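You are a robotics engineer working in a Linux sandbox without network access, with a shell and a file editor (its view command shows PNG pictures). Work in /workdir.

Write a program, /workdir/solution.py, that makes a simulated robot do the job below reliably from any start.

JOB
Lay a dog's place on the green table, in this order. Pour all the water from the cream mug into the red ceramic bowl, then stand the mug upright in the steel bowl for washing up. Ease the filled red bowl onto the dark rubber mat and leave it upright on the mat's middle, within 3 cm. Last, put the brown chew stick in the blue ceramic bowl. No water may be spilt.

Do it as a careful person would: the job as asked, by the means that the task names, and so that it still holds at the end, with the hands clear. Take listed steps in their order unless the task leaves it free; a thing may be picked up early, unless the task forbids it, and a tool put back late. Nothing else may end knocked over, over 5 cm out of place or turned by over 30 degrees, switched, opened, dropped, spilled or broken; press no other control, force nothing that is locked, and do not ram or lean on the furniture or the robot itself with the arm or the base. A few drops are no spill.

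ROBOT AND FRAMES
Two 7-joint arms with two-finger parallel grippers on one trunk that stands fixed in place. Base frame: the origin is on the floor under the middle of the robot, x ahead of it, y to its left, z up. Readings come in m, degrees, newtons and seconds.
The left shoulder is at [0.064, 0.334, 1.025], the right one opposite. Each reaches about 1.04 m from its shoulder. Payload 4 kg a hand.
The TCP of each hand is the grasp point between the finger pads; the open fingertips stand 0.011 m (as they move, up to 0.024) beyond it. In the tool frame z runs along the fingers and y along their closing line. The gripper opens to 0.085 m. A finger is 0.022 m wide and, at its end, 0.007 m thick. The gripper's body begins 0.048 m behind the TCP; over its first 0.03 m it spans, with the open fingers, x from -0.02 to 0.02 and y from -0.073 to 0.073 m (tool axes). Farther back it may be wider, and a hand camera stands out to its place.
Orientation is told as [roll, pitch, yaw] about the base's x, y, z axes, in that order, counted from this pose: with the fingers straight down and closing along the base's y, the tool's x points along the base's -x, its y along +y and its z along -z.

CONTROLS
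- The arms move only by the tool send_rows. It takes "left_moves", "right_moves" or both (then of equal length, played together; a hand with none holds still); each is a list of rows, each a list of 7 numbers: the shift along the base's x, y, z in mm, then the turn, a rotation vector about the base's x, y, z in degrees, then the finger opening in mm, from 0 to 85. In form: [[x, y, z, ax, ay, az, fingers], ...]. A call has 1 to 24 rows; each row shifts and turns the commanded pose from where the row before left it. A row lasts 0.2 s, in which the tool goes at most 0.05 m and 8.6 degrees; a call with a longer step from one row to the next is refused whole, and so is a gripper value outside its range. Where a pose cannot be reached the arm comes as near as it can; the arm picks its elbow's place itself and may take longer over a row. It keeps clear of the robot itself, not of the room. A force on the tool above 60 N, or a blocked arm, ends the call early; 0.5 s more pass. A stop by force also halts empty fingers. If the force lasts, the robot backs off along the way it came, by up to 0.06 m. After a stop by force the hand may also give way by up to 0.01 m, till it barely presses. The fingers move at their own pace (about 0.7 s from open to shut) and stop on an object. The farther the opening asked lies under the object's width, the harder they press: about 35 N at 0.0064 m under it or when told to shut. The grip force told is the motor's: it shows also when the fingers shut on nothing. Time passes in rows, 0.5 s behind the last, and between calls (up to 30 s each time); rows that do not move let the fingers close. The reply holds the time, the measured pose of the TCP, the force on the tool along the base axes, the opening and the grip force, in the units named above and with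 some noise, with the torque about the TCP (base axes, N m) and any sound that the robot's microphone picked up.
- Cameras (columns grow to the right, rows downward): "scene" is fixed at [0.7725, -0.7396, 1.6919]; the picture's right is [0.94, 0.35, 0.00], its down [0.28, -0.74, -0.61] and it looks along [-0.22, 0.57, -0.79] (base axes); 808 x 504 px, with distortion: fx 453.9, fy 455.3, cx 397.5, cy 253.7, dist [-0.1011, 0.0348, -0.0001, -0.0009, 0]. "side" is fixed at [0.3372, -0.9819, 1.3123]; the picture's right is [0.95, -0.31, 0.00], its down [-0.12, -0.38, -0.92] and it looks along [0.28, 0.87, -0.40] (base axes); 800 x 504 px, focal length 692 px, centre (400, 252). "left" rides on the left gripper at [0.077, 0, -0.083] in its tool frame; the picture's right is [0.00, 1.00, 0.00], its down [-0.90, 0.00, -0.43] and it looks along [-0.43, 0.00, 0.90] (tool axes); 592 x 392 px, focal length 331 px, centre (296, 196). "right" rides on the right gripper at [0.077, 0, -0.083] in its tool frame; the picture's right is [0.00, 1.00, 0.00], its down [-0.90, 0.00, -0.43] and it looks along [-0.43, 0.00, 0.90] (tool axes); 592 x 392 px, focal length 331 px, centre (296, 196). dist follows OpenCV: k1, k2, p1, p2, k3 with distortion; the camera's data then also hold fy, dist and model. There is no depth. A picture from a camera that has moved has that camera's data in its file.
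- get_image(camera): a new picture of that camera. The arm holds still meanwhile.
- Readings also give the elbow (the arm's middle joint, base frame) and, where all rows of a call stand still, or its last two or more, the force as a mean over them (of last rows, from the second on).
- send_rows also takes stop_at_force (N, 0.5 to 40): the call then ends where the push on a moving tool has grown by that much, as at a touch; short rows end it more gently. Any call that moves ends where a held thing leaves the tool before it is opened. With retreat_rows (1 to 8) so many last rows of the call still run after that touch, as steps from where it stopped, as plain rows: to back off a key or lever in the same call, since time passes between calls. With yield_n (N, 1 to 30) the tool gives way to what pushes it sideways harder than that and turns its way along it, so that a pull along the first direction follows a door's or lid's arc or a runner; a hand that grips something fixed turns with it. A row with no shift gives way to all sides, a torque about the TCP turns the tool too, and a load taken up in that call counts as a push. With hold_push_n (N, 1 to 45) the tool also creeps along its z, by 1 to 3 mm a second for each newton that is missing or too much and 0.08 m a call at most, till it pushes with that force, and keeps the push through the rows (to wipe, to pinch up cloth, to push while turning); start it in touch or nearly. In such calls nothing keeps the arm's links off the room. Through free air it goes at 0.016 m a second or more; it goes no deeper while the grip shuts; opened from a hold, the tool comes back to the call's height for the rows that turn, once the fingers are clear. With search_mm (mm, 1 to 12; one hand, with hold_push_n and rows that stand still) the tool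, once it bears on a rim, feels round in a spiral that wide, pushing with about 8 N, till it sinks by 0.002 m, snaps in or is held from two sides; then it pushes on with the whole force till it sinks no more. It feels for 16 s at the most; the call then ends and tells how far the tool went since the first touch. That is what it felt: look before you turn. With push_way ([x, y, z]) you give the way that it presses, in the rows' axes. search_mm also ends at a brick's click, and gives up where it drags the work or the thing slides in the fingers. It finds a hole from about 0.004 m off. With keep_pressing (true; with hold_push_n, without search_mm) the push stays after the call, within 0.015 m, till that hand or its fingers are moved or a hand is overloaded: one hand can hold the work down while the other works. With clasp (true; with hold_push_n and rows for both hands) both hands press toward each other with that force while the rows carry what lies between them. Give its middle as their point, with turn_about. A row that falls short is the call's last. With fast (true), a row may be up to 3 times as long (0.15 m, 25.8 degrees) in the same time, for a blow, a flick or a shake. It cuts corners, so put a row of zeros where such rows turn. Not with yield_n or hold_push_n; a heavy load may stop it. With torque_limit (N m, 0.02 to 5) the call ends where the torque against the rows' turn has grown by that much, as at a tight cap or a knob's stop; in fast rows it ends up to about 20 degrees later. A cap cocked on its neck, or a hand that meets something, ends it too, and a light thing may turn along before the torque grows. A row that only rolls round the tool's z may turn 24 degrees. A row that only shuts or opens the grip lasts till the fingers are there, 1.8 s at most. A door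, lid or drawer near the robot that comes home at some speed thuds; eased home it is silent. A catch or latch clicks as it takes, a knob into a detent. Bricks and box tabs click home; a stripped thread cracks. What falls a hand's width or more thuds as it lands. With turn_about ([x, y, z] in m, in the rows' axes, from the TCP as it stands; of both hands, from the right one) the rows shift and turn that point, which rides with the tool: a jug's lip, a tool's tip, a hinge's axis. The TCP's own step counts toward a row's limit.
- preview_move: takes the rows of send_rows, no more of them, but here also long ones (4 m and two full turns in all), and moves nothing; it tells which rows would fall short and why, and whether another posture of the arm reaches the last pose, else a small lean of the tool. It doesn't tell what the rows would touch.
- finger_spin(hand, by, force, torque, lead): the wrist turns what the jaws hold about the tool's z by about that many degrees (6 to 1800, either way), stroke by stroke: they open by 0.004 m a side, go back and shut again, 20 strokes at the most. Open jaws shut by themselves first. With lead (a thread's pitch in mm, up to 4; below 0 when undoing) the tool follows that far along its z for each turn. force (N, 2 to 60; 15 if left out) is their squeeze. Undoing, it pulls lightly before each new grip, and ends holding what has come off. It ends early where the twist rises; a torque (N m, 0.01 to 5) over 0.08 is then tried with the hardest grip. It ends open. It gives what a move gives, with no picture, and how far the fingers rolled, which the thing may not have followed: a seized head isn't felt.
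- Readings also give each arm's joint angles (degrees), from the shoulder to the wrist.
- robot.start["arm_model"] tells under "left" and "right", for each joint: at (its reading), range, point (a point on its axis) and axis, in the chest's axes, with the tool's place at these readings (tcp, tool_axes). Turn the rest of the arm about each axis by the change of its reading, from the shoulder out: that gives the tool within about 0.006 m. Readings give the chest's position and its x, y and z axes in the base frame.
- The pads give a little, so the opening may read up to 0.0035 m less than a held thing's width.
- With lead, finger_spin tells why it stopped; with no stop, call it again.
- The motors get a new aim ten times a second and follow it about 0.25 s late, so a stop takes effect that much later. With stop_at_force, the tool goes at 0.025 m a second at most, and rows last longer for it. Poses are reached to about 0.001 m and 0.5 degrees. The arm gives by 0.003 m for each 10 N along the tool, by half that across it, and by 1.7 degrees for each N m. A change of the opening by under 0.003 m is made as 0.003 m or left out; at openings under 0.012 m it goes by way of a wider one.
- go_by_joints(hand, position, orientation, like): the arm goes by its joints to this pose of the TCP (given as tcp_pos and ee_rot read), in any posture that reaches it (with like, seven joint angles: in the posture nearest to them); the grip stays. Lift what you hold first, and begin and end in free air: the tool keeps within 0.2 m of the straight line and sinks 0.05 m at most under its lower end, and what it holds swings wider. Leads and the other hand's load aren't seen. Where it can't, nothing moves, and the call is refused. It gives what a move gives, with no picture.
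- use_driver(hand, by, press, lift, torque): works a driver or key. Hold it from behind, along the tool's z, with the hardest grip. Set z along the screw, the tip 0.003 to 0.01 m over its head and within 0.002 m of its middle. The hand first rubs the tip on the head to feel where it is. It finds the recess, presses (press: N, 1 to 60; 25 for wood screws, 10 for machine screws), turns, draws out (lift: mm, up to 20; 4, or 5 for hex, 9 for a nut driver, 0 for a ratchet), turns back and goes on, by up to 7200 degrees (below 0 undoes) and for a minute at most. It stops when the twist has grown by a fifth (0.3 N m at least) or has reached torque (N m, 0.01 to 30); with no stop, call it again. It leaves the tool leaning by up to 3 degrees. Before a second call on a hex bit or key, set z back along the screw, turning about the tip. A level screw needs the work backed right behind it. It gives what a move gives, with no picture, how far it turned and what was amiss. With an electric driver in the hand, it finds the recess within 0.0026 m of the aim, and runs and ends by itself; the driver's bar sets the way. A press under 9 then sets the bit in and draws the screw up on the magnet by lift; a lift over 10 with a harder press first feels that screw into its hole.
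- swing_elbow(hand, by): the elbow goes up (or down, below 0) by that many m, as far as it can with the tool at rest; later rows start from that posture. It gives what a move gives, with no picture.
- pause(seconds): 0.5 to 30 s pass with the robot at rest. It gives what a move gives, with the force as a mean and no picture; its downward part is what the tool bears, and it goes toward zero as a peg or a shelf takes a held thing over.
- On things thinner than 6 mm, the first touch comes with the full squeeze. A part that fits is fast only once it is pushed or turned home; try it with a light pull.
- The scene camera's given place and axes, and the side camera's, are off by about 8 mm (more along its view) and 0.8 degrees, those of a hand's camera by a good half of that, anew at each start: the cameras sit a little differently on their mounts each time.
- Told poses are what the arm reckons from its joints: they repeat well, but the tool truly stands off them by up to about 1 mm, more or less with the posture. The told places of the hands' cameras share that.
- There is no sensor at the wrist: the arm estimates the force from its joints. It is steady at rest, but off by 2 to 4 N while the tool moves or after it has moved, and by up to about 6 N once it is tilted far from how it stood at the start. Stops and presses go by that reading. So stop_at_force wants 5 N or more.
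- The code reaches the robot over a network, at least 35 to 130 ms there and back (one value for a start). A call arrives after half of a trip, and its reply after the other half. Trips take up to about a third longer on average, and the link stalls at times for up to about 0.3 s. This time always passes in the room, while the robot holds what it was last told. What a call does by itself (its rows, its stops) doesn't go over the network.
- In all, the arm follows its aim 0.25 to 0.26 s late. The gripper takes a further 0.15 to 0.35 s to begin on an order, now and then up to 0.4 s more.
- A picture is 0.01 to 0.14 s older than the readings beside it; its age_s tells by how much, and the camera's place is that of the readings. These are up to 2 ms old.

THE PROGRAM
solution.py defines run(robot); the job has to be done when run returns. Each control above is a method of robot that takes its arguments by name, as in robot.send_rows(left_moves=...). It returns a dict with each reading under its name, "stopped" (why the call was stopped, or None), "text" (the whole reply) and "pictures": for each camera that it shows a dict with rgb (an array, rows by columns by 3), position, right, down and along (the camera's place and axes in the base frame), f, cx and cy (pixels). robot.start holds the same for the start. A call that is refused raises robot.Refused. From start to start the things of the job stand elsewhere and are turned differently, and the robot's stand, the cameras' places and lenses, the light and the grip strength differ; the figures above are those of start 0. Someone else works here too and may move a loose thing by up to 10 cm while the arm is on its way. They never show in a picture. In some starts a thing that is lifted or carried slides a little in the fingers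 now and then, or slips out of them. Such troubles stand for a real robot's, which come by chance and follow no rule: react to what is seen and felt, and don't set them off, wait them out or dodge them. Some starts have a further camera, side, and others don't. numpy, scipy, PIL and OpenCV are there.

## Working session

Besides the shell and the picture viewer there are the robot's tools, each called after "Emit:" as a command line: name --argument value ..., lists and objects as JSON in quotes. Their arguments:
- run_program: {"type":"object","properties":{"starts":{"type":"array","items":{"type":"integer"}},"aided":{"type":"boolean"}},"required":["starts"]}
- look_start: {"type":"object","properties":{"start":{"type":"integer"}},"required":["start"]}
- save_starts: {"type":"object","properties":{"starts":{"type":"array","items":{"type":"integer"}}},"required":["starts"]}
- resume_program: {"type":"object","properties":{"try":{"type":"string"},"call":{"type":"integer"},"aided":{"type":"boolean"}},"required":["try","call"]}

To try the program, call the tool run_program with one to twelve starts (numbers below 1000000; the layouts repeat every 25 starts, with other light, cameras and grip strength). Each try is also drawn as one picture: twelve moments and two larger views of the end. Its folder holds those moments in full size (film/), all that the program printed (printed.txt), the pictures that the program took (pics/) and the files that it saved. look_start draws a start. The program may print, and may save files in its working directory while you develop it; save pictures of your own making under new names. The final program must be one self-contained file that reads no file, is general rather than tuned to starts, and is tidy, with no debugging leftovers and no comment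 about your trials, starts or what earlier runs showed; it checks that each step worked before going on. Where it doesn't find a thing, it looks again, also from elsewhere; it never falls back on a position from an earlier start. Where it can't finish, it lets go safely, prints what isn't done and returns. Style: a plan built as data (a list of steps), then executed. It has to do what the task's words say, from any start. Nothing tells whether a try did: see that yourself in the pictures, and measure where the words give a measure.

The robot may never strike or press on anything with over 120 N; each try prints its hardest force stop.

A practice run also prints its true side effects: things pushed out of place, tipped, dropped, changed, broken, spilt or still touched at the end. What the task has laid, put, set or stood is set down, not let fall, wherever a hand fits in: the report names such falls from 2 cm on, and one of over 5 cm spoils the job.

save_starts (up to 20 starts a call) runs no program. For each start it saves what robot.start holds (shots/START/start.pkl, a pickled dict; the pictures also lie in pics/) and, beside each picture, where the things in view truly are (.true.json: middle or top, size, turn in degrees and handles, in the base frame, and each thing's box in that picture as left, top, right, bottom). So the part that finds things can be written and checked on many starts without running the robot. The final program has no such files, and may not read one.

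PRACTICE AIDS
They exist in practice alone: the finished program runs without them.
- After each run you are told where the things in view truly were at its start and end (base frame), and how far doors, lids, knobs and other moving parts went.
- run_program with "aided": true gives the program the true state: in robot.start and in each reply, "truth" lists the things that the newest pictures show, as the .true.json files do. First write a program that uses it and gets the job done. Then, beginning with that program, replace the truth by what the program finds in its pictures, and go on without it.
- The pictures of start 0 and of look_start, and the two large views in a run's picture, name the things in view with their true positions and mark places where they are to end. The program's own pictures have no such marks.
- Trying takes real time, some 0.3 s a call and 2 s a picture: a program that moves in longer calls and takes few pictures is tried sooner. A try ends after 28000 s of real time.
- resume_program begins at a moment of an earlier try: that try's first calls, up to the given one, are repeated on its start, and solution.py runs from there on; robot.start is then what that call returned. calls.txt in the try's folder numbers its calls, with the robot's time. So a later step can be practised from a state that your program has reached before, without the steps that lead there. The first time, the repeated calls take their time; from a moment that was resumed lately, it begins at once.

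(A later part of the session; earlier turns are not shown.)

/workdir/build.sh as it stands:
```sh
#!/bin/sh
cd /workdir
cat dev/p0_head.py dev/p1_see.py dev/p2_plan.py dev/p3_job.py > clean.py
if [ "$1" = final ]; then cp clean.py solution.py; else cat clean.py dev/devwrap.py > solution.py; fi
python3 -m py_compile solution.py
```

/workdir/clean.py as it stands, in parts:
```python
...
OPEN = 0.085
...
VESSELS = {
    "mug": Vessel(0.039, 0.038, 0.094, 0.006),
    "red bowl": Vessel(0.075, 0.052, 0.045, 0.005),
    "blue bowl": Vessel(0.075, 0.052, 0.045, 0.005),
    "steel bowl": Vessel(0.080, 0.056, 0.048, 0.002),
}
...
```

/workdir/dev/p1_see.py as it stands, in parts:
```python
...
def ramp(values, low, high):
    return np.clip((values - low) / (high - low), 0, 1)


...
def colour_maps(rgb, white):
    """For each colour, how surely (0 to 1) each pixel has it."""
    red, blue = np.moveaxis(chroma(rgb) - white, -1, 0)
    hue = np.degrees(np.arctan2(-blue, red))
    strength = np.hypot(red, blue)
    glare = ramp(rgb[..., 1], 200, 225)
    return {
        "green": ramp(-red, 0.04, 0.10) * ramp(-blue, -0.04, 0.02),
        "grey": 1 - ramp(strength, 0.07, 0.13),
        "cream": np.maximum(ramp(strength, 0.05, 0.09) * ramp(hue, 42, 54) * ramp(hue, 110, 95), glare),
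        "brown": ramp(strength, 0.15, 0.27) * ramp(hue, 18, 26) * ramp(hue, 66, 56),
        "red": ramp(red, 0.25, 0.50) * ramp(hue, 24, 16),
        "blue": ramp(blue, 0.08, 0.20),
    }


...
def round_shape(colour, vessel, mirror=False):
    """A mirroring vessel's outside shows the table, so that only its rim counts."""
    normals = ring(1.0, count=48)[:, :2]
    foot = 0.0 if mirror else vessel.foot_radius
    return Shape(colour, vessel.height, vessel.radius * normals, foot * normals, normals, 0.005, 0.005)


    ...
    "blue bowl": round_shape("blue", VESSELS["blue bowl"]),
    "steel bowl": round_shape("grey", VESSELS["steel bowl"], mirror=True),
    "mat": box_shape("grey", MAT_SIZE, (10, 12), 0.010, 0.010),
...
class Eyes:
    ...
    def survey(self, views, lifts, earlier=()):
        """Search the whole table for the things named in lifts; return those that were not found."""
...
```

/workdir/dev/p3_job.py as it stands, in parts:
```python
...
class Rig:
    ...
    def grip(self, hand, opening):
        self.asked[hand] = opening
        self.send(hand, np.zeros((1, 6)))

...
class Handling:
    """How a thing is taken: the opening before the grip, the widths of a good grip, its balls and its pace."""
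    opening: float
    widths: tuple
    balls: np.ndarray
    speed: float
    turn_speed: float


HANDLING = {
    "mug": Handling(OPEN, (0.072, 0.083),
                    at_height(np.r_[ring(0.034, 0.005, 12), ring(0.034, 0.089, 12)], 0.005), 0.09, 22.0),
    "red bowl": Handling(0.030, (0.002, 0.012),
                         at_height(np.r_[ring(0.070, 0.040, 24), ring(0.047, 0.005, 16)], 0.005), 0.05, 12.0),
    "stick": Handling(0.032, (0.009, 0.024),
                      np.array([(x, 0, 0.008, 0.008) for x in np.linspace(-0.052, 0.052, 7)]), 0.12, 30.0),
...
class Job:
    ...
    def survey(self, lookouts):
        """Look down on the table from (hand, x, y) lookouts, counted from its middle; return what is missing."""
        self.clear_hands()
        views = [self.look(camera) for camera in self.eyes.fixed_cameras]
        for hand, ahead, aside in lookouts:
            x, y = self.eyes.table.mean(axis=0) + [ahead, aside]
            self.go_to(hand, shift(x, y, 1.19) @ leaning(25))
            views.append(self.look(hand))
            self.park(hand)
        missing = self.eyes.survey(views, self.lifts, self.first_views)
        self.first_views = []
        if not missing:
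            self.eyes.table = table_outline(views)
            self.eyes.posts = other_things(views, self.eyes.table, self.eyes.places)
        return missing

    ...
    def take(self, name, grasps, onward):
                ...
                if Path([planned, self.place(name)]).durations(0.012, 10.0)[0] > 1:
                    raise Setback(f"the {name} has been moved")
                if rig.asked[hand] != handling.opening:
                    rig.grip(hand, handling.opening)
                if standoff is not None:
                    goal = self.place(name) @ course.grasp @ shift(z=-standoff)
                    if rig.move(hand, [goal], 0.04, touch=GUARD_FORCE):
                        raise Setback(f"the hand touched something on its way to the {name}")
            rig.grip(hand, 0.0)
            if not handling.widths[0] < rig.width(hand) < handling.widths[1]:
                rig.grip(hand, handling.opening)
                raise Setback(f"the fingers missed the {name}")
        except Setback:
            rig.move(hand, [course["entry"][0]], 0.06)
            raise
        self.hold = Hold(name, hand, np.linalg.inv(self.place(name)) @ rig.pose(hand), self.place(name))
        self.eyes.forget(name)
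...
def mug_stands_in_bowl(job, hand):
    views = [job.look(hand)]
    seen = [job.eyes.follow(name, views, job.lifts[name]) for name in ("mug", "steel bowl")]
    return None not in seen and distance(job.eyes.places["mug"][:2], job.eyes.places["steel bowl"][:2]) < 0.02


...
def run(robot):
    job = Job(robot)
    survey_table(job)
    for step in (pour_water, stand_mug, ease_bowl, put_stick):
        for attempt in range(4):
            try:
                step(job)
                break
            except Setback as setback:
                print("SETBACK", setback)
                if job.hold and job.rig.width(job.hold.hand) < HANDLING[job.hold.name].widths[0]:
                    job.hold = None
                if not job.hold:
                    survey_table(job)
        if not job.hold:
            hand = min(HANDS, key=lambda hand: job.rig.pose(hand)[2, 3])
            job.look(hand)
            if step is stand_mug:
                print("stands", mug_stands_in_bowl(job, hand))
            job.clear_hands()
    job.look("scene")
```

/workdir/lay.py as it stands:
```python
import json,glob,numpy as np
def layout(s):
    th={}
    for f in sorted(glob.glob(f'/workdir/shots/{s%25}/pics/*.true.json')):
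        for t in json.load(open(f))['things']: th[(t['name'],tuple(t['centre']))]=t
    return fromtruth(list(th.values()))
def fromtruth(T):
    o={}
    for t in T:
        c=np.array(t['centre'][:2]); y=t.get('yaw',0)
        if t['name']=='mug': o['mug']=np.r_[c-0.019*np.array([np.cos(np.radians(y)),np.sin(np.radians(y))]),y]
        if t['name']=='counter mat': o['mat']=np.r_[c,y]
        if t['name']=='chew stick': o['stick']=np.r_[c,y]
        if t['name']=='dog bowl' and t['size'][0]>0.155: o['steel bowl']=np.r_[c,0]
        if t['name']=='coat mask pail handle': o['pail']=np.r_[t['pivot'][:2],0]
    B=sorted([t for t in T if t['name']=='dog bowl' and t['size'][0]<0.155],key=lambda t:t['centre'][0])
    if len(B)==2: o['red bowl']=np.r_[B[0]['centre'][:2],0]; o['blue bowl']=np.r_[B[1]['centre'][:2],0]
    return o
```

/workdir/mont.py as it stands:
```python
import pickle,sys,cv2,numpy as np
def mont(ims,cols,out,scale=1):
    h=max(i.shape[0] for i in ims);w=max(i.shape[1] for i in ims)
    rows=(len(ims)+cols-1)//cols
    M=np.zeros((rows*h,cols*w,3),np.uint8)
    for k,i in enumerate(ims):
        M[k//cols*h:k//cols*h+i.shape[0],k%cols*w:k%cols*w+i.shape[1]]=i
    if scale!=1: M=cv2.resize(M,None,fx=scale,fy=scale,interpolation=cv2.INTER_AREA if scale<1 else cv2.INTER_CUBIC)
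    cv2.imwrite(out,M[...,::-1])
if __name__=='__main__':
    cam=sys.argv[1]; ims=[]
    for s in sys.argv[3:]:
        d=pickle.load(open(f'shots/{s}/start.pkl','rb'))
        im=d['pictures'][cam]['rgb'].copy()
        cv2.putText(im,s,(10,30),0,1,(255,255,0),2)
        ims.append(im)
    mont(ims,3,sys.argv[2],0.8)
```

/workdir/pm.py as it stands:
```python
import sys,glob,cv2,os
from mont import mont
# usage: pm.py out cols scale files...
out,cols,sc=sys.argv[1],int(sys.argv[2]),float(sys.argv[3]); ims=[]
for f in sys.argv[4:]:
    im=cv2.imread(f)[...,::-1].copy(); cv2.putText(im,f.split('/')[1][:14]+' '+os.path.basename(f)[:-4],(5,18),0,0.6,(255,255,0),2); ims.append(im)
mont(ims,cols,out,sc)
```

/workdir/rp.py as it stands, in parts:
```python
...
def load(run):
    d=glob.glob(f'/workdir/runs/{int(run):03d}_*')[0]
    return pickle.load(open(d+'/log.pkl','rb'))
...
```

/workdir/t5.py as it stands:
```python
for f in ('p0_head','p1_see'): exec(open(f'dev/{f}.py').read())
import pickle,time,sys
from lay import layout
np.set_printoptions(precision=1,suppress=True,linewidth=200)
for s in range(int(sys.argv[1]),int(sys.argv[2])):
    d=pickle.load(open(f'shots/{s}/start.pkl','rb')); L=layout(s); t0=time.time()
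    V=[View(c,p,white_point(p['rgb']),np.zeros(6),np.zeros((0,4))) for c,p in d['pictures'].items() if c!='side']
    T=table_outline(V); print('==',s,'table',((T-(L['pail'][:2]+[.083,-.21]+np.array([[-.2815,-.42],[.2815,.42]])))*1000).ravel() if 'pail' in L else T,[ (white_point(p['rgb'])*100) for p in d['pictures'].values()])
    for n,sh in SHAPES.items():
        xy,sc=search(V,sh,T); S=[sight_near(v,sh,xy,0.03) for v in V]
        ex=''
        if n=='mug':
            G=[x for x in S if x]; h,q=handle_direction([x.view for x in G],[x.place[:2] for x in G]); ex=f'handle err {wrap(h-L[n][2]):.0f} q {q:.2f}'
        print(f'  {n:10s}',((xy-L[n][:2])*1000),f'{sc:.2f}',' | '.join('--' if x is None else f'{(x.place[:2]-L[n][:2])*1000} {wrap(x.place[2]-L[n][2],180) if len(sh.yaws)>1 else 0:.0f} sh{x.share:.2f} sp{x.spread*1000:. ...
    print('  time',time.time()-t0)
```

View /workdir/v/a.png

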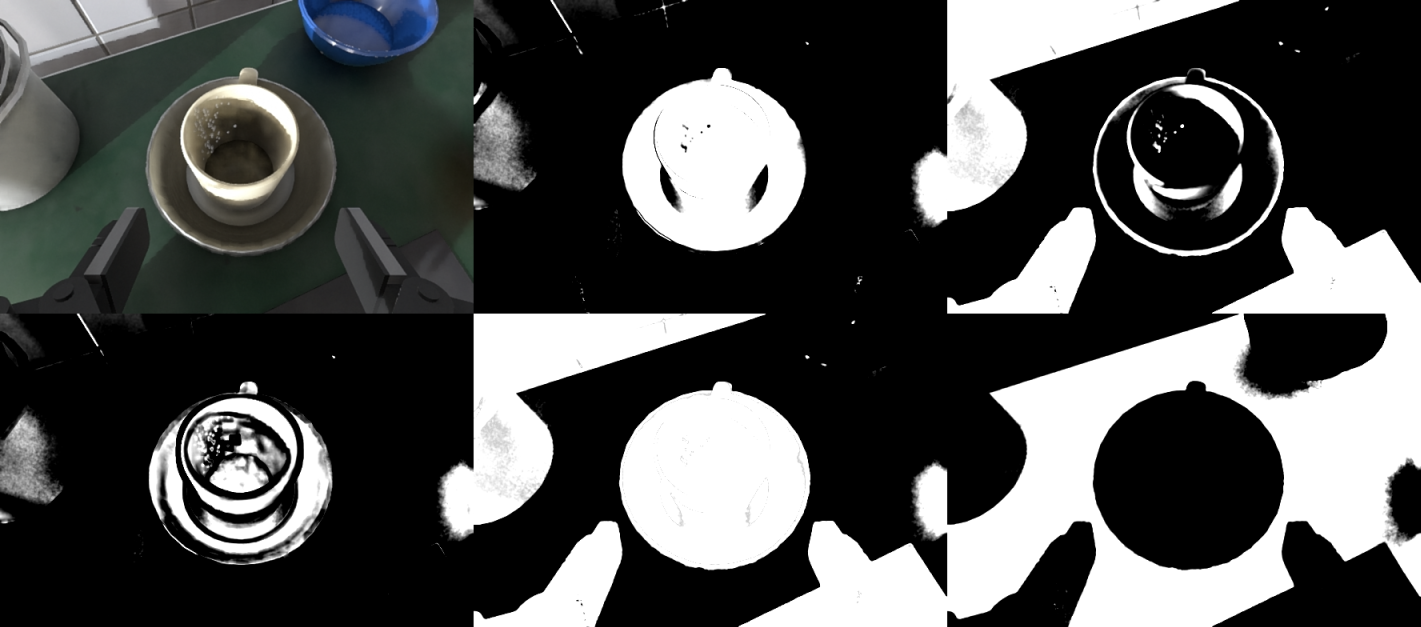

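```bash
cd /workdir; python3 - <<'EOF'
import re
p='dev/p1_see.py'; s=open(p).read()
s=s.replace('''    glare = ramp(rgb[..., 1], 200, 225)
    return {
        "green": ramp(-red, 0.04, 0.10) * ramp(-blue, -0.04, 0.02),
        "grey": 1 - ramp(strength, 0.07, 0.13),
        "cream": np.maximum(ramp(strength, 0.05, 0.09) * ramp(hue, 42, 54) * ramp(hue, 110, 95), glare),
''','''    glare = ramp(rgb[..., 1], 200, 225)
    grey = 1 - ramp(strength, 0.07, 0.13)
    cream = np.maximum(ramp(strength, 0.05, 0.09) * ramp(hue, 42, 54) * ramp(hue, 110, 95), glare)
    return {
        "green": ramp(-red, 0.04, 0.10) * ramp(-blue, -0.04, 0.02),
        "grey": grey,
        "cream": cream,
        "steel": np.maximum(grey, cream),
''')
s=s.replace('round_shape("grey", VESSELS["steel bowl"]','round_shape("steel", VESSELS["steel bowl"]')
open(p,'w').write(s)
p='dev/p3_job.py'; s=open(p).read()
s=s.replace('''            if step is stand_mug:
                print("stands", mug_stands_in_bowl(job, hand))
''','')
s=s.replace("missing = self.eyes.survey(views, self.lifts, self.first_views)","missing = self.eyes.survey(views, {n: l for n, l in self.lifts.items() if not (n == 'mug' and l)}, self.first_views)")
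open(p,'w').write(s)
EOF
./build.sh; python3 t5.py 0 3 2>&1 | tail
```

```text
Traceback (most recent call last):
  File "/workdir/t5.py", line 7, in <module>
    V=[View(c,p,white_point(p['rgb']),np.zeros(6),np.zeros((0,4))) for c,p in d['pictures'].items() if c!='side']
       ~~~~^^^^^^^^^^^^^^^^^^^^^^^^^^^^^^^^^^^^^^^^^^^^^^^^^^^^^^^
TypeError: View.__init__() takes 5 positional arguments but 6 were given
```

Emit:
run_program --starts '[1,2]' --aided true

```text
start 1: the program ran to its end; ended at 262 s after 124 calls; force stops 0; side effects: stick broken; picture: runs/006_start1/film.png
truly, at the start (base frame, m): mug middle [0.406, -0.036, 0.847], turned -85.0 degrees; dog bowl middle [0.589, -0.088, 0.822], turned -56.0 degrees; dog bowl middle [0.705, 0.19, 0.824], turned 180.0 degrees; counter mat middle [0.485, 0.17, 0.801], turned -90.0 degrees; chew stick middle [0.832, -0.172, 0.807], turned 65.0 degrees; dog bowl middle [0.822, -0.014, 0.822], turned 96.0 degrees; coat mask pail handle middle [0.554, 0.365, 0.937], turned to 42.3 degrees (shut -100.0, open 100.0)
truly, at the end (base frame, m): mug middle [0.717, 0.184, 0.851], turned -30.0 degrees; dog bowl middle [0.488, 0.173, 0.824], turned -53.0 degrees; dog bowl middle [0.705, 0.19, 0.824], turned 180.0 degrees; counter mat middle [0.485, 0.17, 0.801], turned -90.0 degrees; chew stick middle [0.823, -0.015, 0.823], turned 66.0 degrees; dog bowl middle [0.822, -0.014, 0.822], turned 96.0 degrees; coat mask pail handle middle [0.554, 0.365, 0.937], turned to 42.3 degrees (shut -100.0, open 100.0); bath front flap middle [0.378, -0.541, 0.801], turned to -0.0 degrees (shut 0.0, open 88.0)
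truly, parts that move: coat mask pail handle turns from -100 (shut) to 100 (open) degrees: 42.3 at the start, 42.3 to 42.3 on the way, 42.3 at the end; bath front flap turns from 0 (shut) to 88 (open) degrees: -0 at the start, -0 to -0 on the way, -0 at the end; coat balm pail handle turns from -100 (shut) to 100 (open) degrees: 100 at the start, 100 to 100 on the way, 100 at the end
[10] taking the mug with the left hand
[61]    [61] stop: stopped in row 14 (left hand): the force on the tool changed by as much as was asked; the commanded pose now l
[68] taking the red bowl with the left hand
[89]    [89] stop: stopped in row 7 (left hand): the force on the tool changed by as much as was asked; the commanded pose now li
[97] taking the stick with the right hand
real 436 s, cpu 27 s

start 2: the program ran to its end; ended at 232 s after 121 calls; force stops 0; side effects: none; picture: runs/006_start2/film.png
truly, at the start (base frame, m): mug middle [0.349, -0.208, 0.847], turned -180.0 degrees; dog bowl middle [0.535, -0.174, 0.822], turned 80.0 degrees; dog bowl middle [0.64, 0.14, 0.824], turned 180.0 degrees; counter mat middle [0.403, 0.086, 0.801], turned -95.0 degrees; chew stick middle [0.799, -0.218, 0.807], turned 36.0 degrees; dog bowl middle [0.71, -0.03, 0.822], turned 180.0 degrees; coat mask pail handle middle [0.489, 0.315, 0.937], turned to 42.3 degrees (shut -100.0, open 100.0); coat mask pail middle [0.475, 0.35, 0.856], turned -158.0 degrees; folding grooming table middle [0.558, 0.14, 0.4], turned 180.0 degrees; coat balm pail handle middle [0.781, 0.304, 0.904], turned to 100.0 degrees (shut -100.0, open 100.0)
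truly, at the end (base frame, m): mug middle [0.632, 0.128, 0.851], turned -125.0 degrees; dog bowl middle [0.403, 0.087, 0.824], turned 80.0 degrees; dog bowl middle [0.64, 0.14, 0.824], turned 180.0 degrees; counter mat middle [0.403, 0.086, 0.801], turned -95.0 degrees; chew stick middle [0.709, -0.029, 0.825], turned 37.0 degrees; dog bowl middle [0.71, -0.03, 0.822], turned 180.0 degrees; coat mask pail handle middle [0.489, 0.315, 0.937], turned to 42.3 degrees (shut -100.0, open 100.0); bath front flap middle [0.428, -0.591, 0.801], turned to -0.0 degrees (shut 0.0, open 88.0); shampoo bottle middle [0.09, -0.675, 0.876], turned 180.0 degrees; coat mask pail middle [0.475, 0.35, 0.856], turned -158.0 degrees
truly, parts that move: coat mask pail handle turns from -100 (shut) to 100 (open) degrees: 42.3 at the start, 42.3 to 42.3 on the way, 42.3 at the end; coat balm pail handle turns from -100 (shut) to 100 (open) degrees: 100 at the start, 100 to 100 on the way, 100 at the end; bath front flap turns from 0 (shut) to 88 (open) degrees: -0 at the start, -0 to -0 on the way, -0 at the end
[10] taking the mug with the left hand
[61]    [61] stop: stopped in row 14 (left hand): the force on the tool changed by as much as was asked; the commanded pose now l
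[67] taking the red bowl with the left hand
[87]    [87] stop: stopped in row 7 (left hand): the force on the tool changed by as much as was asked; the commanded pose now li
[94] taking the stick with the right hand
[113]    [113] stop: stopped in row 20 (right hand): the force on the tool changed by as much as was asked; the commanded pose now 
real 401 s, cpu 27 s
```

```bash
cd /workdir; cat > tr.py <<'EOF'
from rp import *
import os
# usage: tr.py dir first last [thing]
L=pickle.load(open(glob.glob('/workdir/runs/'+sys.argv[1]+'*')[0]+'/log.pkl','rb')); a,b=int(sys.argv[2]),int(sys.argv[3]); nm=sys.argv[4] if len(sys.argv)>4 else None
hand=None
for i in range(a,min(b+1,len(L))):
    n,k,r=L[i]
    if 'refused' in r: print(i,n,'REFUSED',r['refused'][:150]); continue
    if n=='get_image':
        T=[t for t in r.get('truth',[]) if nm and nm in t['name']]
        print(i,'img',k['camera'],[(t['centre'],t.get('yaw'),t.get('tilt'),t.get('foot_top_z')) for t in T]); continue
    hand='left' if 'left_moves' in k else 'right' if 'right_moves' in k else k.get('hand',hand) or 'right'
    rows=k.get(hand+'_moves')
    print(i,n[:4],hand[0],len(rows) if rows else '', 'ask %.0f'%rows[-1][6] if rows else '', 't%.0f'%r['t'],r[hand+'_tcp_pos'],r[hand+'_ee_rot'],'F',r[hand+'_wrist_force'],'w',r[hand+'_opening'],'g',r[hand+'_gripper_force'],(r['stopped'] or '')[:30],*[v for kk,v in r.items() if 'sound' in kk])
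EOF
python3 tr.py 006_start1 100 124 stick; python3 tr.py 006_start2 104 118 stick; ls runs/006_start1/pics | grep png | tail -14 | tr '\n' ' '
```

```text
100 img right [([0.832, -0.172, 0.807], 65.0, 0, [0.799, 0.815])]
101 send r 1 ask 32 t216 [0.7803, -0.2042, 0.9235] [16.5, 14.3, -111.4] F [-0.5, 0.6, 1.2] w 0.0325 g 0.1 
102 send r 8 ask 32 t218 [0.793, -0.1999, 0.8902] [16.4, 14.3, -110.9] F [0.7, 0.7, 1.7] w 0.0325 g 0.0 
103 img right [([0.832, -0.172, 0.807], 65.0, 0, [0.799, 0.815])]
104 send r 7 ask 32 t220 [0.8025, -0.198, 0.8683] [16.6, 14.7, -110.9] F [0.8, -0.4, 1.2] w 0.0325 g 0.1 
105 img right [([0.832, -0.172, 0.807], 65.0, 0, [0.799, 0.815])]
106 send r 6 ask 32 t223 [0.8082, -0.1945, 0.8484] [16.5, 14.4, -110.5] F [0.8, -0.1, 2.8] w 0.0325 g 0.1 
107 img right [([0.832, -0.172, 0.807], 65.0, 0, [0.799, 0.815])]
108 send r 6 ask 32 t225 [0.8159, -0.1927, 0.8303] [16.4, 14.4, -111.0] F [-1.4, 1.2, 3.3] w 0.0325 g 0.0 
109 img right [([0.832, -0.172, 0.807], 65.0, 0, [0.799, 0.815])]
110 send r 1 ask 0 t227 [0.8165, -0.1927, 0.8325] [16.6, 14.4, -111.0] F [-1.3, 1.2, 4.7] w 0.0133 g 36.6 
111 send r 9 ask 0 t230 [0.8159, -0.1919, 0.8956] [16.4, 14.4, -111.0] F [1.2, 0.1, 0.3] w 0.0133 g 37.2 
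112 img right [([0.832, -0.172, 0.871], 66.0, 8, [0.862, 0.88])]
113 send r 10 ask 0 t232 [0.8065, -0.0347, 0.8979] [16.8, 14.2, -110.9] F [2.3, -0.7, 1.0] w 0.0133 g 36.6 
114 img right [([0.823, -0.014, 0.873], 66.0, 9, [0.864, 0.882])]
115 img right [([0.823, -0.015, 0.873], 66.0, 9, [0.864, 0.882])]
116 send r 21 ask 0 t238 [0.8066, -0.0351, 0.8474] [16.9, 14.4, -110.8] F [-0.8, 0.1, 4.1] w 0.0128 g 37.0 
117 img right [([0.823, -0.015, 0.823], 66.0, 9, [0.814, 0.832])]
118 send r 1 ask 32 t239 [0.8065, -0.0351, 0.8473] [17.0, 14.4, -110.8] F [0.5, 0.3, 0.2] w 0.0325 g 0.0 
119 send r 12 ask 32 t242 [0.77, -0.0464, 0.9369] [16.5, 14.6, -110.9] F [-0.7, -0.5, 0.3] w 0.0325 g 0.1 
120 img right [([0.823, -0.015, 0.823], 66.0, 9, [0.814, 0.833])]
121 send r 13 ask 32 t246 [0.6029, -0.0467, 1.1598] [16.5, 14.6, -111.0] F [0.5, 0.0, 1.9] w 0.0325 g 0.0 
122 go_b r   t260 [0.3, -0.5191, 1.2201] [0.1, 9.9, -179.8] F [0.4, -0.1, 2.3] w 0.0325 g 0.1 
123 send r 1 ask 85 t262 [0.2998, -0.5187, 1.2201] [0.1, 9.9, -179.8] F [0.2, -0.1, 2.6] w 0.0853 g 0.1 
124 img scene [([0.823, -0.015, 0.823], 66.0, 9, [0.814, 0.833])]
104 img right [([0.799, -0.218, 0.807], 36.0, 0, [0.799, 0.815])]
105 send r 6 ask 32 t206 [0.7738, -0.2365, 0.8274] [0.0, 30.1, -143.5] F [0.1, 1.0, 1.9] w 0.0315 g 0.1 
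106 img right [([0.799, -0.218, 0.807], 36.0, 0, [0.799, 0.815])]
107 send r 1 ask 0 t208 [0.7738, -0.2366, 0.8276] [0.0, 30.1, -143.5] F [0.0, 0.6, 1.8] w 0.0145 g 24.7 
108 send r 9 ask 0 t210 [0.774, -0.2362, 0.8922] [0.0, 30.0, -143.5] F [-0.3, -0.4, 0.0] w 0.0145 g 25.3 
109 img right [([0.798, -0.217, 0.872], 37.0, 0, [0.864, 0.88])]
110 send r 12 ask 0 t213 [0.684, -0.0471, 0.8928] [0.0, 30.1, -143.5] F [-1.1, -0.2, 0.5] w 0.0145 g 24.9 
111 img right [([0.708, -0.028, 0.873], 37.0, 0, [0.864, 0.881])]
112 img right [([0.708, -0.028, 0.872], 37.0, 0, [0.864, 0.881])]
113 send r 21 ask 0 t219 [0.6841, -0.0477, 0.8444] [0.0, 30.3, -143.5] F [0.0, 1.1, 2.4] w 0.0145 g 24.5 stopped in row 20 (right hand)
114 img right [([0.709, -0.029, 0.824], 37.0, 0, [0.816, 0.833])]
115 send r 1 ask 32 t220 [0.6839, -0.048, 0.8441] [0.0, 30.3, -143.5] F [-0.3, 0.8, 1.7] w 0.0315 g 0.1 
116 send r 12 ask 32 t223 [0.6432, -0.0777, 0.9308] [0.0, 30.3, -143.5] F [-0.1, 0.7, 1.1] w 0.0315 g 0.1 
117 img right [([0.709, -0.029, 0.825], 37.0, 0, [0.816, 0.833])]
118 send r 10 ask 32 t225 [0.5424, -0.0783, 1.0899] [0.1, 30.1, -143.5] F [0.8, 0.4, 0.2] w 0.0315 g 0.1 
110_left.png 113_left.png 116_left.png 125_right.png 128_right.png 130_right.png 133_right.png 135_right.png 138_right.png 140_right.png 141_right.png 144_right.png 147_right.png 152_scene.png 
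```

```bash
cd /workdir; python3 pm.py v/a.png 3 1.0 runs/006_start1/pics/1{33,35,38,41,44,47}_right.png; python3 - <<'EOF'
import pickle
L=pickle.load(open('/workdir/runs/006_start1/log.pkl','rb'))
for i in (110,111,116): print(L[i][2]['text'][:900]); print()
print([t for t in L[120][2]['truth'] if 'stick' in t['name']])
EOF
```

```text
t: 227.2
left_tcp_pos: [0.2999, 0.5187, 1.2202]
left_ee_rot: [-0.1, 10.1, 179.8]
left_wrist_force: [0.7, 0.5, 1.8]
left_mean force: [0.53, 0.6, 1.85]
left_moment: [0.0, 0.17, 0.01]
left_opening: 0.0853
left_gripper_force: 0.0
left_joint angles: [-21.6, -6.3, 20.3, 81.0, -4.6, 97.4, 41.2]
left_elbow: [0.0171, 0.319, 1.4429]
right_tcp_pos: [0.8165, -0.1927, 0.8325]
right_ee_rot: [16.6, 14.4, -111.0]
right_wrist_force: [-1.3, 1.2, 4.7]
right_mean force: [-1.5, 1.21, 4.0]
right_moment: [-0.28, -0.07, -0.07]
right_opening: 0.0133
right_gripper_force: 36.6
right_joint angles: [-10.6, 73.7, -67.4, 50.7, -110.2, -62.9, -150.4]
right_elbow: [0.4542, -0.413, 1.1482]
right joints allow a turn about the tool's z of: [30.0, -320.0]
chest position: [-0.0002, 0.0, 1.0247]
chest axes: [[1.0, 0.0, 0.0001], [0.0, 1.0, 0.0], [-0.0001, 0.0, 1.0]]

t: 229.5
left_tcp_pos: [0.3, 0.5187, 1.2202]
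left_ee_rot: [-0.1, 10.1, 179.8]
left_wrist_force: [0.4, 0.6, 1.8]
left_moment: [0.0, 0.15, 0.02]
left_opening: 0.0853
left_gripper_force: 0.0
left_joint angles: [-21.6, -6.3, 20.3, 81.0, -4.6, 97.4, 41.2]
left_elbow: [0.0171, 0.319, 1.4429]
right_tcp_pos: [0.8159, -0.1919, 0.8956]
right_ee_rot: [16.4, 14.4, -111.0]
right_wrist_force: [1.2, 0.1, 0.3]
right_moment: [-0.08, 0.19, -0.09]
right_opening: 0.0133
right_gripper_force: 37.2
right_joint angles: [-9.3, 69.6, -69.0, 46.1, -113.5, -69.0, -147.1]
right_elbow: [0.445, -0.403, 1.177]
right joints allow a turn about the tool's z of: [30.0, -320.0]
chest position: [-0.0001, 0.0, 1.0247]
chest axes: [[1.0, 0.0, 0.0], [0.0, 1.0, 0.0], [0.0, 0.0, 1.0]]

t: 237.7
left_tcp_pos: [0.2998, 0.5187, 1.2202]
left_ee_rot: [-0.1, 10.1, 179.8]
left_wrist_force: [0.6, 0.6, 1.9]
left_moment: [0.0, 0.16, 0.02]
left_opening: 0.0853
left_gripper_force: 0.1
left_joint angles: [-21.6, -6.3, 20.3, 81.0, -4.6, 97.4, 41.2]
left_elbow: [0.0171, 0.319, 1.4429]
right_tcp_pos: [0.8066, -0.0351, 0.8474]
right_ee_rot: [16.9, 14.4, -110.8]
right_wrist_force: [-0.8, 0.1, 4.1]
right_moment: [0.01, 0.09, -0.15]
right_opening: 0.0128
right_gripper_force: 37.0
right_joint angles: [8.2, 75.0, -65.5, 37.0, -109.3, -67.8, -156.3]
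right_elbow: [0.4619, -0.281, 1.139]
right joints allow a turn about the tool's z of: [20.0, -330.0]
chest position: [-0.0002, 0.0, 1.0247]
chest axes: [[1.0, 0.0, 0.0001], [0.0, 1.0, 0.0], [-0.0001, 0.0, 1.0]]

[{'name': 'chew stick', 'centre': [0.823, -0.015, 0.823], 'size': [0.12, 0.016, 0.016], 'yaw': 66.0, 'tilt': 9, 'foot_top_z': [0.814, 0.833]}]
```

View /workdir/v/a.png

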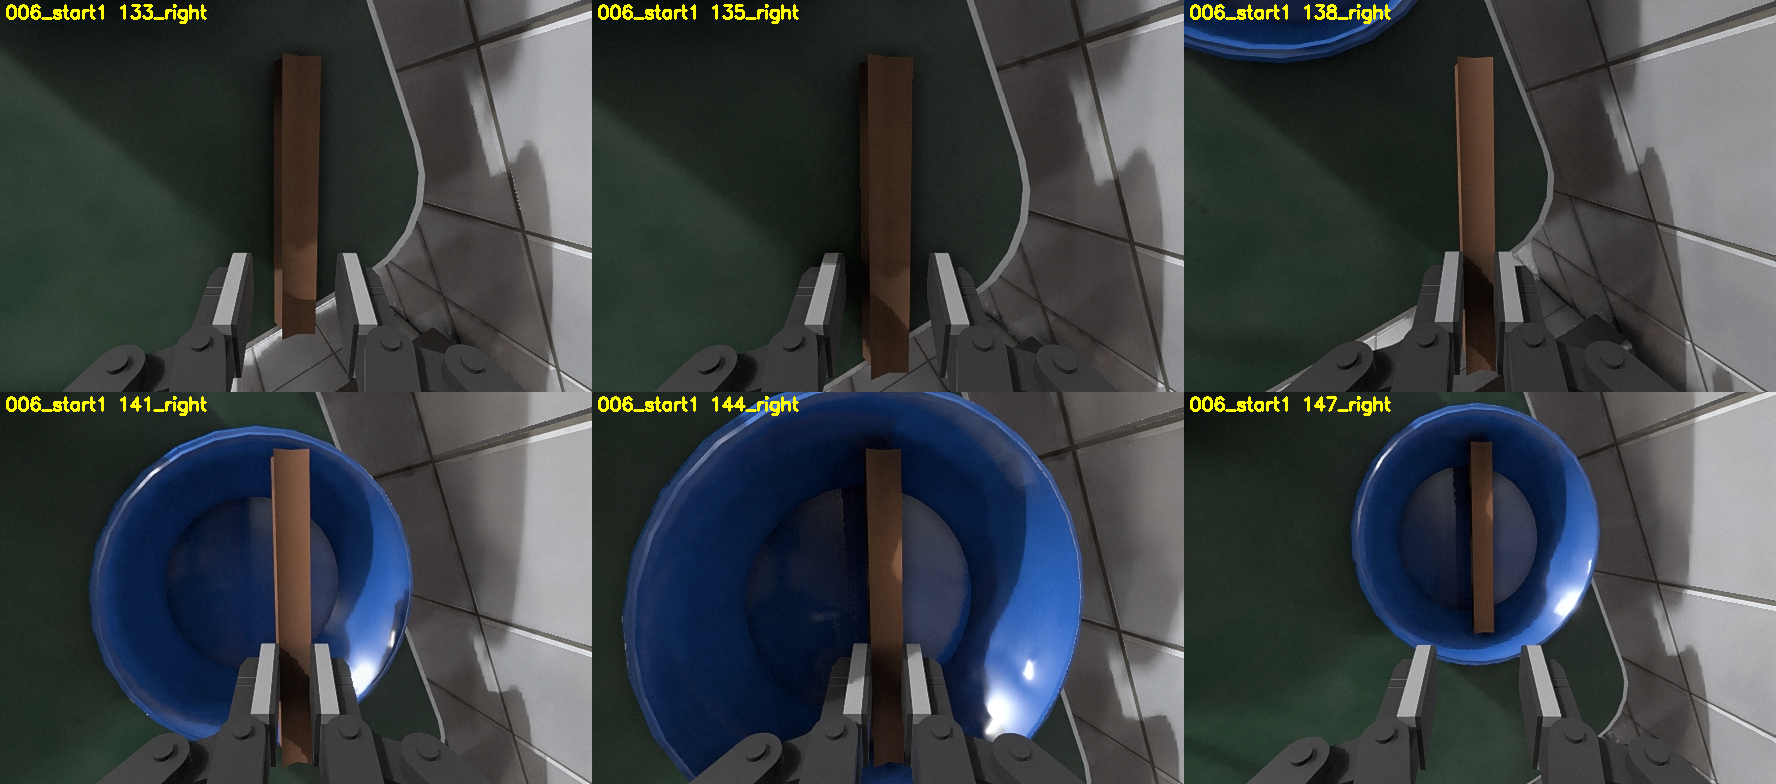

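```bash
cd /workdir; cat > solution.py <<'EOF'
def run(robot):
    import os
    print(os.getcwd(), os.path.exists('/workdir/runs/006_start1/log.pkl'), os.listdir('.'))
    robot.pause(seconds=0.5)
EOF
sed -n '108,118p' runs/006_start1/calls.txt
```

```text
108 225.2 s send_rows
109 225.2 s get_image
110 227.2 s send_rows
111 229.5 s send_rows
112 229.6 s get_image
113 232.2 s send_rows
114 232.3 s get_image
115 232.4 s get_image
116 237.7 s send_rows
117 237.8 s get_image
118 239.4 s send_rows
```

Emit:
resume_program --try "006_start1" --call 113 --aided true

```text
start 1: the program ran to its end; ended at 233 s after 1 calls; force stops 0; side effects: stick is still touched; picture: runs/007_start1/film.png
truly, at the start (base frame, m): mug middle [0.406, -0.036, 0.847], turned -85.0 degrees; dog bowl middle [0.589, -0.088, 0.822], turned -56.0 degrees; dog bowl middle [0.705, 0.19, 0.824], turned 180.0 degrees; counter mat middle [0.485, 0.17, 0.801], turned -90.0 degrees; chew stick middle [0.832, -0.172, 0.807], turned 65.0 degrees; dog bowl middle [0.822, -0.014, 0.822], turned 96.0 degrees; coat mask pail handle middle [0.554, 0.365, 0.937], turned to 42.3 degrees (shut -100.0, open 100.0)
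truly, at the end (base frame, m): mug middle [0.717, 0.184, 0.851], turned -30.0 degrees; dog bowl middle [0.488, 0.173, 0.824], turned -53.0 degrees; dog bowl middle [0.705, 0.19, 0.824], turned 180.0 degrees; counter mat middle [0.485, 0.17, 0.801], turned -90.0 degrees; chew stick middle [0.823, -0.015, 0.874], turned 66.0 degrees; dog bowl middle [0.822, -0.014, 0.822], turned 96.0 degrees; folding grooming table middle [0.623, 0.19, 0.4], turned 180.0 degrees; coat balm pail handle middle [0.846, 0.354, 0.904], turned to 100.0 degrees (shut -100.0, open 100.0); coat mask pail handle middle [0.554, 0.365, 0.937], turned to 42.3 degrees (shut -100.0, open 100.0); coat balm pail middle [0.82, 0.4, 0.865], turned -150.0 degrees
truly, parts that move: coat mask pail handle turns from -100 (shut) to 100 (open) degrees: 42.3 at the start, 42.3 to 42.3 on the way, 42.3 at the end; bath front flap turns from 0 (shut) to 88 (open) degrees: -0 at the start, -0 to -0 on the way, -0 at the end; coat balm pail handle turns from -100 (shut) to 100 (open) degrees: 100 at the start, 100 to 100 on the way, 100 at the end
/workdir/runs/007_start1 True ['.link', 'solution.py', 'printed.txt']
```

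```bash
cd /workdir; cat > solution.py <<'EOF'
def run(robot):
    r=robot.pause(seconds=12); print(r['right_opening'], r['right_gripper_force'])
    for dz in [-20,-20,-4]:
        r=robot.send_rows(right_moves=[[0,0,dz/4,0,0,0,0]]*4); print(r['right_tcp_pos'],r['right_wrist_force'],r['right_opening'], r['right_gripper_force'])
EOF
```

```text
(no output)
```

Emit:
resume_program --try "006_start1" --call 113

```text
start 1: the program ran to its end; ended at 249 s after 4 calls; force stops 0; side effects: stick is still touched; picture: runs/008_start1/film.png
truly, at the start (base frame, m): mug middle [0.406, -0.036, 0.847], turned -85.0 degrees; dog bowl middle [0.589, -0.088, 0.822], turned -56.0 degrees; dog bowl middle [0.705, 0.19, 0.824], turned 180.0 degrees; counter mat middle [0.485, 0.17, 0.801], turned -90.0 degrees; chew stick middle [0.832, -0.172, 0.807], turned 65.0 degrees; dog bowl middle [0.822, -0.014, 0.822], turned 96.0 degrees; coat mask pail handle middle [0.554, 0.365, 0.937], turned to 42.3 degrees (shut -100.0, open 100.0)
truly, at the end (base frame, m): mug middle [0.717, 0.184, 0.851], turned -30.0 degrees; dog bowl middle [0.488, 0.173, 0.824], turned -53.0 degrees; dog bowl middle [0.705, 0.19, 0.824], turned 180.0 degrees; counter mat middle [0.485, 0.17, 0.801], turned -90.0 degrees; chew stick middle [0.822, -0.015, 0.829], turned 66.0 degrees; dog bowl middle [0.822, -0.014, 0.822], turned 96.0 degrees; folding grooming table middle [0.623, 0.19, 0.4], turned 180.0 degrees; coat balm pail handle middle [0.846, 0.354, 0.904], turned to 100.0 degrees (shut -100.0, open 100.0); coat mask pail handle middle [0.554, 0.365, 0.937], turned to 42.3 degrees (shut -100.0, open 100.0); coat balm pail middle [0.82, 0.4, 0.865],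 turned -150.0 degrees
truly, parts that move: coat mask pail handle turns from -100 (shut) to 100 (open) degrees: 42.3 at the start, 42.3 to 42.3 on the way, 42.3 at the end; coat balm pail handle turns from -100 (shut) to 100 (open) degrees: 100 at the start, 100 to 100 on the way, 100 at the end
0.0128 36.4
[0.806, -0.0357, 0.8777] [0.5, -0.1, 2.3] 0.0128 36.2
[0.8057, -0.0351, 0.8573] [-1.5, 0.7, 2.7] 0.0128 36.7
[0.8061, -0.0352, 0.854] [-0.7, 0.9, 2.6] 0.0128 36.7
```

```bash
cd /workdir; cat > solution.py <<'EOF'
def run(robot):
    print(robot.start['text'][-700:])
EOF
```

```text
(no output)
```

Emit:
resume_program --try "006_start1" --call 116

```text
start 1: the program ran to its end; ended at 238 s after 0 calls; force stops 0; side effects: stick broken; stick is still touched; picture: runs/009_start1/film.png
truly, at the start (base frame, m): mug middle [0.406, -0.036, 0.847], turned -85.0 degrees; dog bowl middle [0.589, -0.088, 0.822], turned -56.0 degrees; dog bowl middle [0.705, 0.19, 0.824], turned 180.0 degrees; counter mat middle [0.485, 0.17, 0.801], turned -90.0 degrees; chew stick middle [0.832, -0.172, 0.807], turned 65.0 degrees; dog bowl middle [0.822, -0.014, 0.822], turned 96.0 degrees; coat mask pail handle middle [0.554, 0.365, 0.937], turned to 42.3 degrees (shut -100.0, open 100.0)
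truly, at the end (base frame, m): mug middle [0.717, 0.184, 0.851], turned -30.0 degrees; dog bowl middle [0.488, 0.173, 0.824], turned -53.0 degrees; dog bowl middle [0.705, 0.19, 0.824], turned 180.0 degrees; counter mat middle [0.485, 0.17, 0.801], turned -90.0 degrees; chew stick middle [0.823, -0.015, 0.823], turned 66.0 degrees; dog bowl middle [0.822, -0.014, 0.822], turned 96.0 degrees; folding grooming table middle [0.623, 0.19, 0.4], turned 180.0 degrees; coat balm pail handle middle [0.846, 0.354, 0.904], turned to 100.0 degrees (shut -100.0, open 100.0); coat mask pail handle middle [0.554, 0.365, 0.937], turned to 42.3 degrees (shut -100.0, open 100.0); coat balm pail middle [0.82, 0.4, 0.865], turned -150.0 degrees
truly, parts that move: coat mask pail handle turns from -100 (shut) to 100 (open) degrees: 42.3 at the start, 42.3 to 42.3 on the way, 42.3 at the end; coat balm pail handle turns from -100 (shut) to 100 (open) degrees: 100 at the start, 100 to 100 on the way, 100 at the end
0.1, 10.1, 179.8]
left_wrist_force: [0.6, 0.6, 1.9]
left_moment: [0.0, 0.16, 0.02]
left_opening: 0.0853
left_gripper_force: 0.2
left_joint angles: [-21.6, -6.3, 20.3, 81.0, -4.6, 97.4, 41.2]
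left_elbow: [0.0168, 0.3189, 1.4429]
right_tcp_pos: [0.8065, -0.035, 0.8474]
right_ee_rot: [16.9, 14.4, -110.8]
right_wrist_force: [-0.8, 0.1, 4.1]
right_moment: [0.01, 0.09, -0.15]
right_opening: 0.0128
right_gripper_force: 37.6
right_joint angles: [8.2, 75.0, -65.5, 37.0, -109.3, -67.8, -156.3]
right_elbow: [0.4621, -0.281, 1.1389]
right joints allow a turn about the tool's z of: [20.0, -330.0]
chest position: [-0.0002, 0.0, 1.0247]
chest axes: [[1.0, 0.0, 0.0001], [0.0, 1.0, 0.0], [-0.0001, 0.0, 1.0]]
```

```bash
cd /workdir; cat > solution.py <<'EOF'
import pickle
def run(robot):
    L=pickle.load(open('/workdir/runs/006_start1/log.pkl','rb'))
    def show(r): print(r['right_tcp_pos'],r['right_wrist_force'],r['right_moment'],r['right_opening'], r['right_gripper_force'],r['stopped'])
    W=13.5
    for i in (110,111,113,116):
        k=dict(L[i][1]); k['right_moves']=[r[:6]+[W] for r in k['right_moves']]
        show(robot.send_rows(**k))
    for j in range(3):
        show(robot.send_rows(right_moves=[[0,0,-0.4,0,0,0,W]]*3))
EOF
```

```text
(no output)
```

Emit:
resume_program --try "006_start1" --call 109

```text
start 1: the program ran to its end; ended at 240 s after 7 calls; force stops 0; side effects: stick is still touched; picture: runs/010_start1/film.png
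truly, at the start (base frame, m): mug middle [0.406, -0.036, 0.847], turned -85.0 degrees; dog bowl middle [0.589, -0.088, 0.822], turned -56.0 degrees; dog bowl middle [0.705, 0.19, 0.824], turned 180.0 degrees; counter mat middle [0.485, 0.17, 0.801], turned -90.0 degrees; chew stick middle [0.832, -0.172, 0.807], turned 65.0 degrees; dog bowl middle [0.822, -0.014, 0.822], turned 96.0 degrees; coat mask pail handle middle [0.554, 0.365, 0.937], turned to 42.3 degrees (shut -100.0, open 100.0)
truly, at the end (base frame, m): mug middle [0.717, 0.184, 0.851], turned -30.0 degrees; dog bowl middle [0.488, 0.173, 0.824], turned -53.0 degrees; dog bowl middle [0.705, 0.19, 0.824], turned 180.0 degrees; counter mat middle [0.485, 0.17, 0.801], turned -90.0 degrees; chew stick middle [0.822, -0.014, 0.824], turned 67.0 degrees; dog bowl middle [0.822, -0.014, 0.822], turned 96.0 degrees; folding grooming table middle [0.623, 0.19, 0.4], turned 180.0 degrees; coat balm pail handle middle [0.846, 0.354, 0.904], turned to 100.0 degrees (shut -100.0, open 100.0); coat mask pail handle middle [0.554, 0.365, 0.937], turned to 42.3 degrees (shut -100.0, open 100.0); coat balm pail middle [0.82, 0.4, 0.865], turned -150.0 degrees
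truly, parts that move: coat mask pail handle turns from -100 (shut) to 100 (open) degrees: 42.3 at the start, 42.3 to 42.3 on the way, 42.3 at the end; bath front flap turns from 0 (shut) to 88 (open) degrees: -0 at the start, -0 to -0 on the way, -0 at the end; coat balm pail handle turns from -100 (shut) to 100 (open) degrees: 100 at the start, 100 to 100 on the way, 100 at the end
[0.816, -0.193, 0.8319] [-1.4, 1.1, 4.3] [-0.28, -0.06, -0.16] 0.0168 8.8 None
[0.8159, -0.1928, 0.8968] [1.1, 0.8, -1.0] [-0.13, 0.15, -0.06] 0.0168 8.2 None
[0.8056, -0.0348, 0.8977] [1.3, 0.2, 0.6] [-0.2, 0.14, -0.19] 0.0168 7.7 None
[0.8068, -0.0348, 0.848] [0.3, 0.6, 2.9] [-0.13, 0.1, -0.04] 0.0165 7.9 stopped in row 21 (right hand): the force on the tool changed by as much as was asked; the commanded pose now lies on the row's line, as far along as the tool got
[0.8063, -0.0348, 0.8482] [1.3, 0.9, 3.9] [-0.15, 0.18, -0.09] 0.0165 7.1 None
[0.8064, -0.0348, 0.848] [0.5, 0.6, 5.2] [-0.14, 0.18, -0.11] 0.0165 7.5 None
[0.8066, -0.0347, 0.8478] [0.1, 0.5, 6.0] [-0.15, 0.17, -0.12] 0.0165 7.3 None
```

```bash
cd /workdir; cat > solution.py <<'EOF'
def run(robot):
    def show(W,r): print(W,r['right_tcp_pos'],r['right_wrist_force'],r['right_opening'], r['right_gripper_force'],r['stopped'])
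    for W in (13,12,11,10,9,8):
        show(W,robot.send_rows(right_moves=[[0,0,0,0,0,0,W]]))
        show(W,robot.send_rows(right_moves=[[0,0,1,0,0,0,W]]*5))
        robot.send_rows(right_moves=[[0,0,-1,0,0,0,W]]*5)
        robot.send_rows(right_moves=[[0,0,0,0,0,0,32]])
EOF
```

```text
(no output)
```

Emit:
resume_program --try "006_start1" --call 109

```text
start 1: the program ran to its end; ended at 262 s after 24 calls; force stops 0; side effects: none; picture: runs/011_start1/film.png
truly, at the start (base frame, m): mug middle [0.406, -0.036, 0.847], turned -85.0 degrees; dog bowl middle [0.589, -0.088, 0.822], turned -56.0 degrees; dog bowl middle [0.705, 0.19, 0.824], turned 180.0 degrees; counter mat middle [0.485, 0.17, 0.801], turned -90.0 degrees; chew stick middle [0.832, -0.172, 0.807], turned 65.0 degrees; dog bowl middle [0.822, -0.014, 0.822], turned 96.0 degrees; coat mask pail handle middle [0.554, 0.365, 0.937], turned to 42.3 degrees (shut -100.0, open 100.0)
truly, at the end (base frame, m): mug middle [0.717, 0.184, 0.851], turned -30.0 degrees; dog bowl middle [0.488, 0.173, 0.824], turned -53.0 degrees; dog bowl middle [0.705, 0.19, 0.824], turned 180.0 degrees; counter mat middle [0.485, 0.17, 0.801], turned -90.0 degrees; chew stick middle [0.832, -0.172, 0.807], turned 66.0 degrees; dog bowl middle [0.822, -0.014, 0.822], turned 96.0 degrees; coat mask pail handle middle [0.554, 0.365, 0.937], turned to 42.3 degrees (shut -100.0, open 100.0); folding grooming table middle [0.623, 0.19, 0.4], turned 180.0 degrees
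truly, parts that move: coat mask pail handle turns from -100 (shut) to 100 (open) degrees: 42.3 at the start, 42.3 to 42.3 on the way, 42.3 at the end
13 [0.8162, -0.193, 0.832] [-1.3, 1.3, 4.8] 0.0168 10.2 None
13 [0.8163, -0.1924, 0.8356] [-0.6, 0.9, 1.2] 0.0165 9.4 None
12 [0.8159, -0.1922, 0.8318] [-0.4, 1.2, 2.8] 0.0168 14.2 None
12 [0.8154, -0.1925, 0.8365] [-0.7, 1.0, -0.3] 0.0165 14.0 None
11 [0.8157, -0.1921, 0.8317] [0.3, 0.3, 3.1] 0.0168 17.2 None
11 [0.8162, -0.1921, 0.8357] [0.9, 0.2, 0.7] 0.0165 17.3 None
10 [0.8161, -0.1923, 0.8318] [0.8, 0.3, 4.0] 0.0165 24.0 None
10 [0.8154, -0.1927, 0.8359] [0.7, -0.1, 0.0] 0.0165 23.0 None
9 [0.816, -0.1923, 0.8321] [0.0, 1.2, 2.8] 0.0159 23.8 None
9 [0.8157, -0.1926, 0.8355] [-0.4, 0.3, -0.1] 0.0159 23.3 None
8 [0.8161, -0.1927, 0.8323] [-0.5, 0.3, 3.9] 0.0151 22.4 None
8 [0.8161, -0.1921, 0.836] [-0.1, 0.7, 0.3] 0.0151 22.0 None
```

```bash
cd /workdir; python3 - <<'EOF'
p='dev/p3_job.py'; s=open(p).read()
s=s.replace('''    """How a thing is taken: the opening before the grip, the widths of a good grip, its balls and its pace."""
    opening: float
''','''    """How a thing is taken: the openings before and in the grip, the widths of a good grip, its balls and its pace."""
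    opening: float
    grip: float
''')
s=s.replace("Handling(OPEN, (0.072","Handling(OPEN, 0.0, (0.072").replace("Handling(0.030, (0.002","Handling(0.030, 0.0, (0.002").replace("Handling(0.032, (0.009, 0.024)","Handling(0.032, 0.011, (0.0125, 0.024)")
s=s.replace("rig.grip(hand, 0.0)","rig.grip(hand, handling.grip)")
open(p,'w').write(s)
EOF
./build.sh
```

```text
(no output)
```

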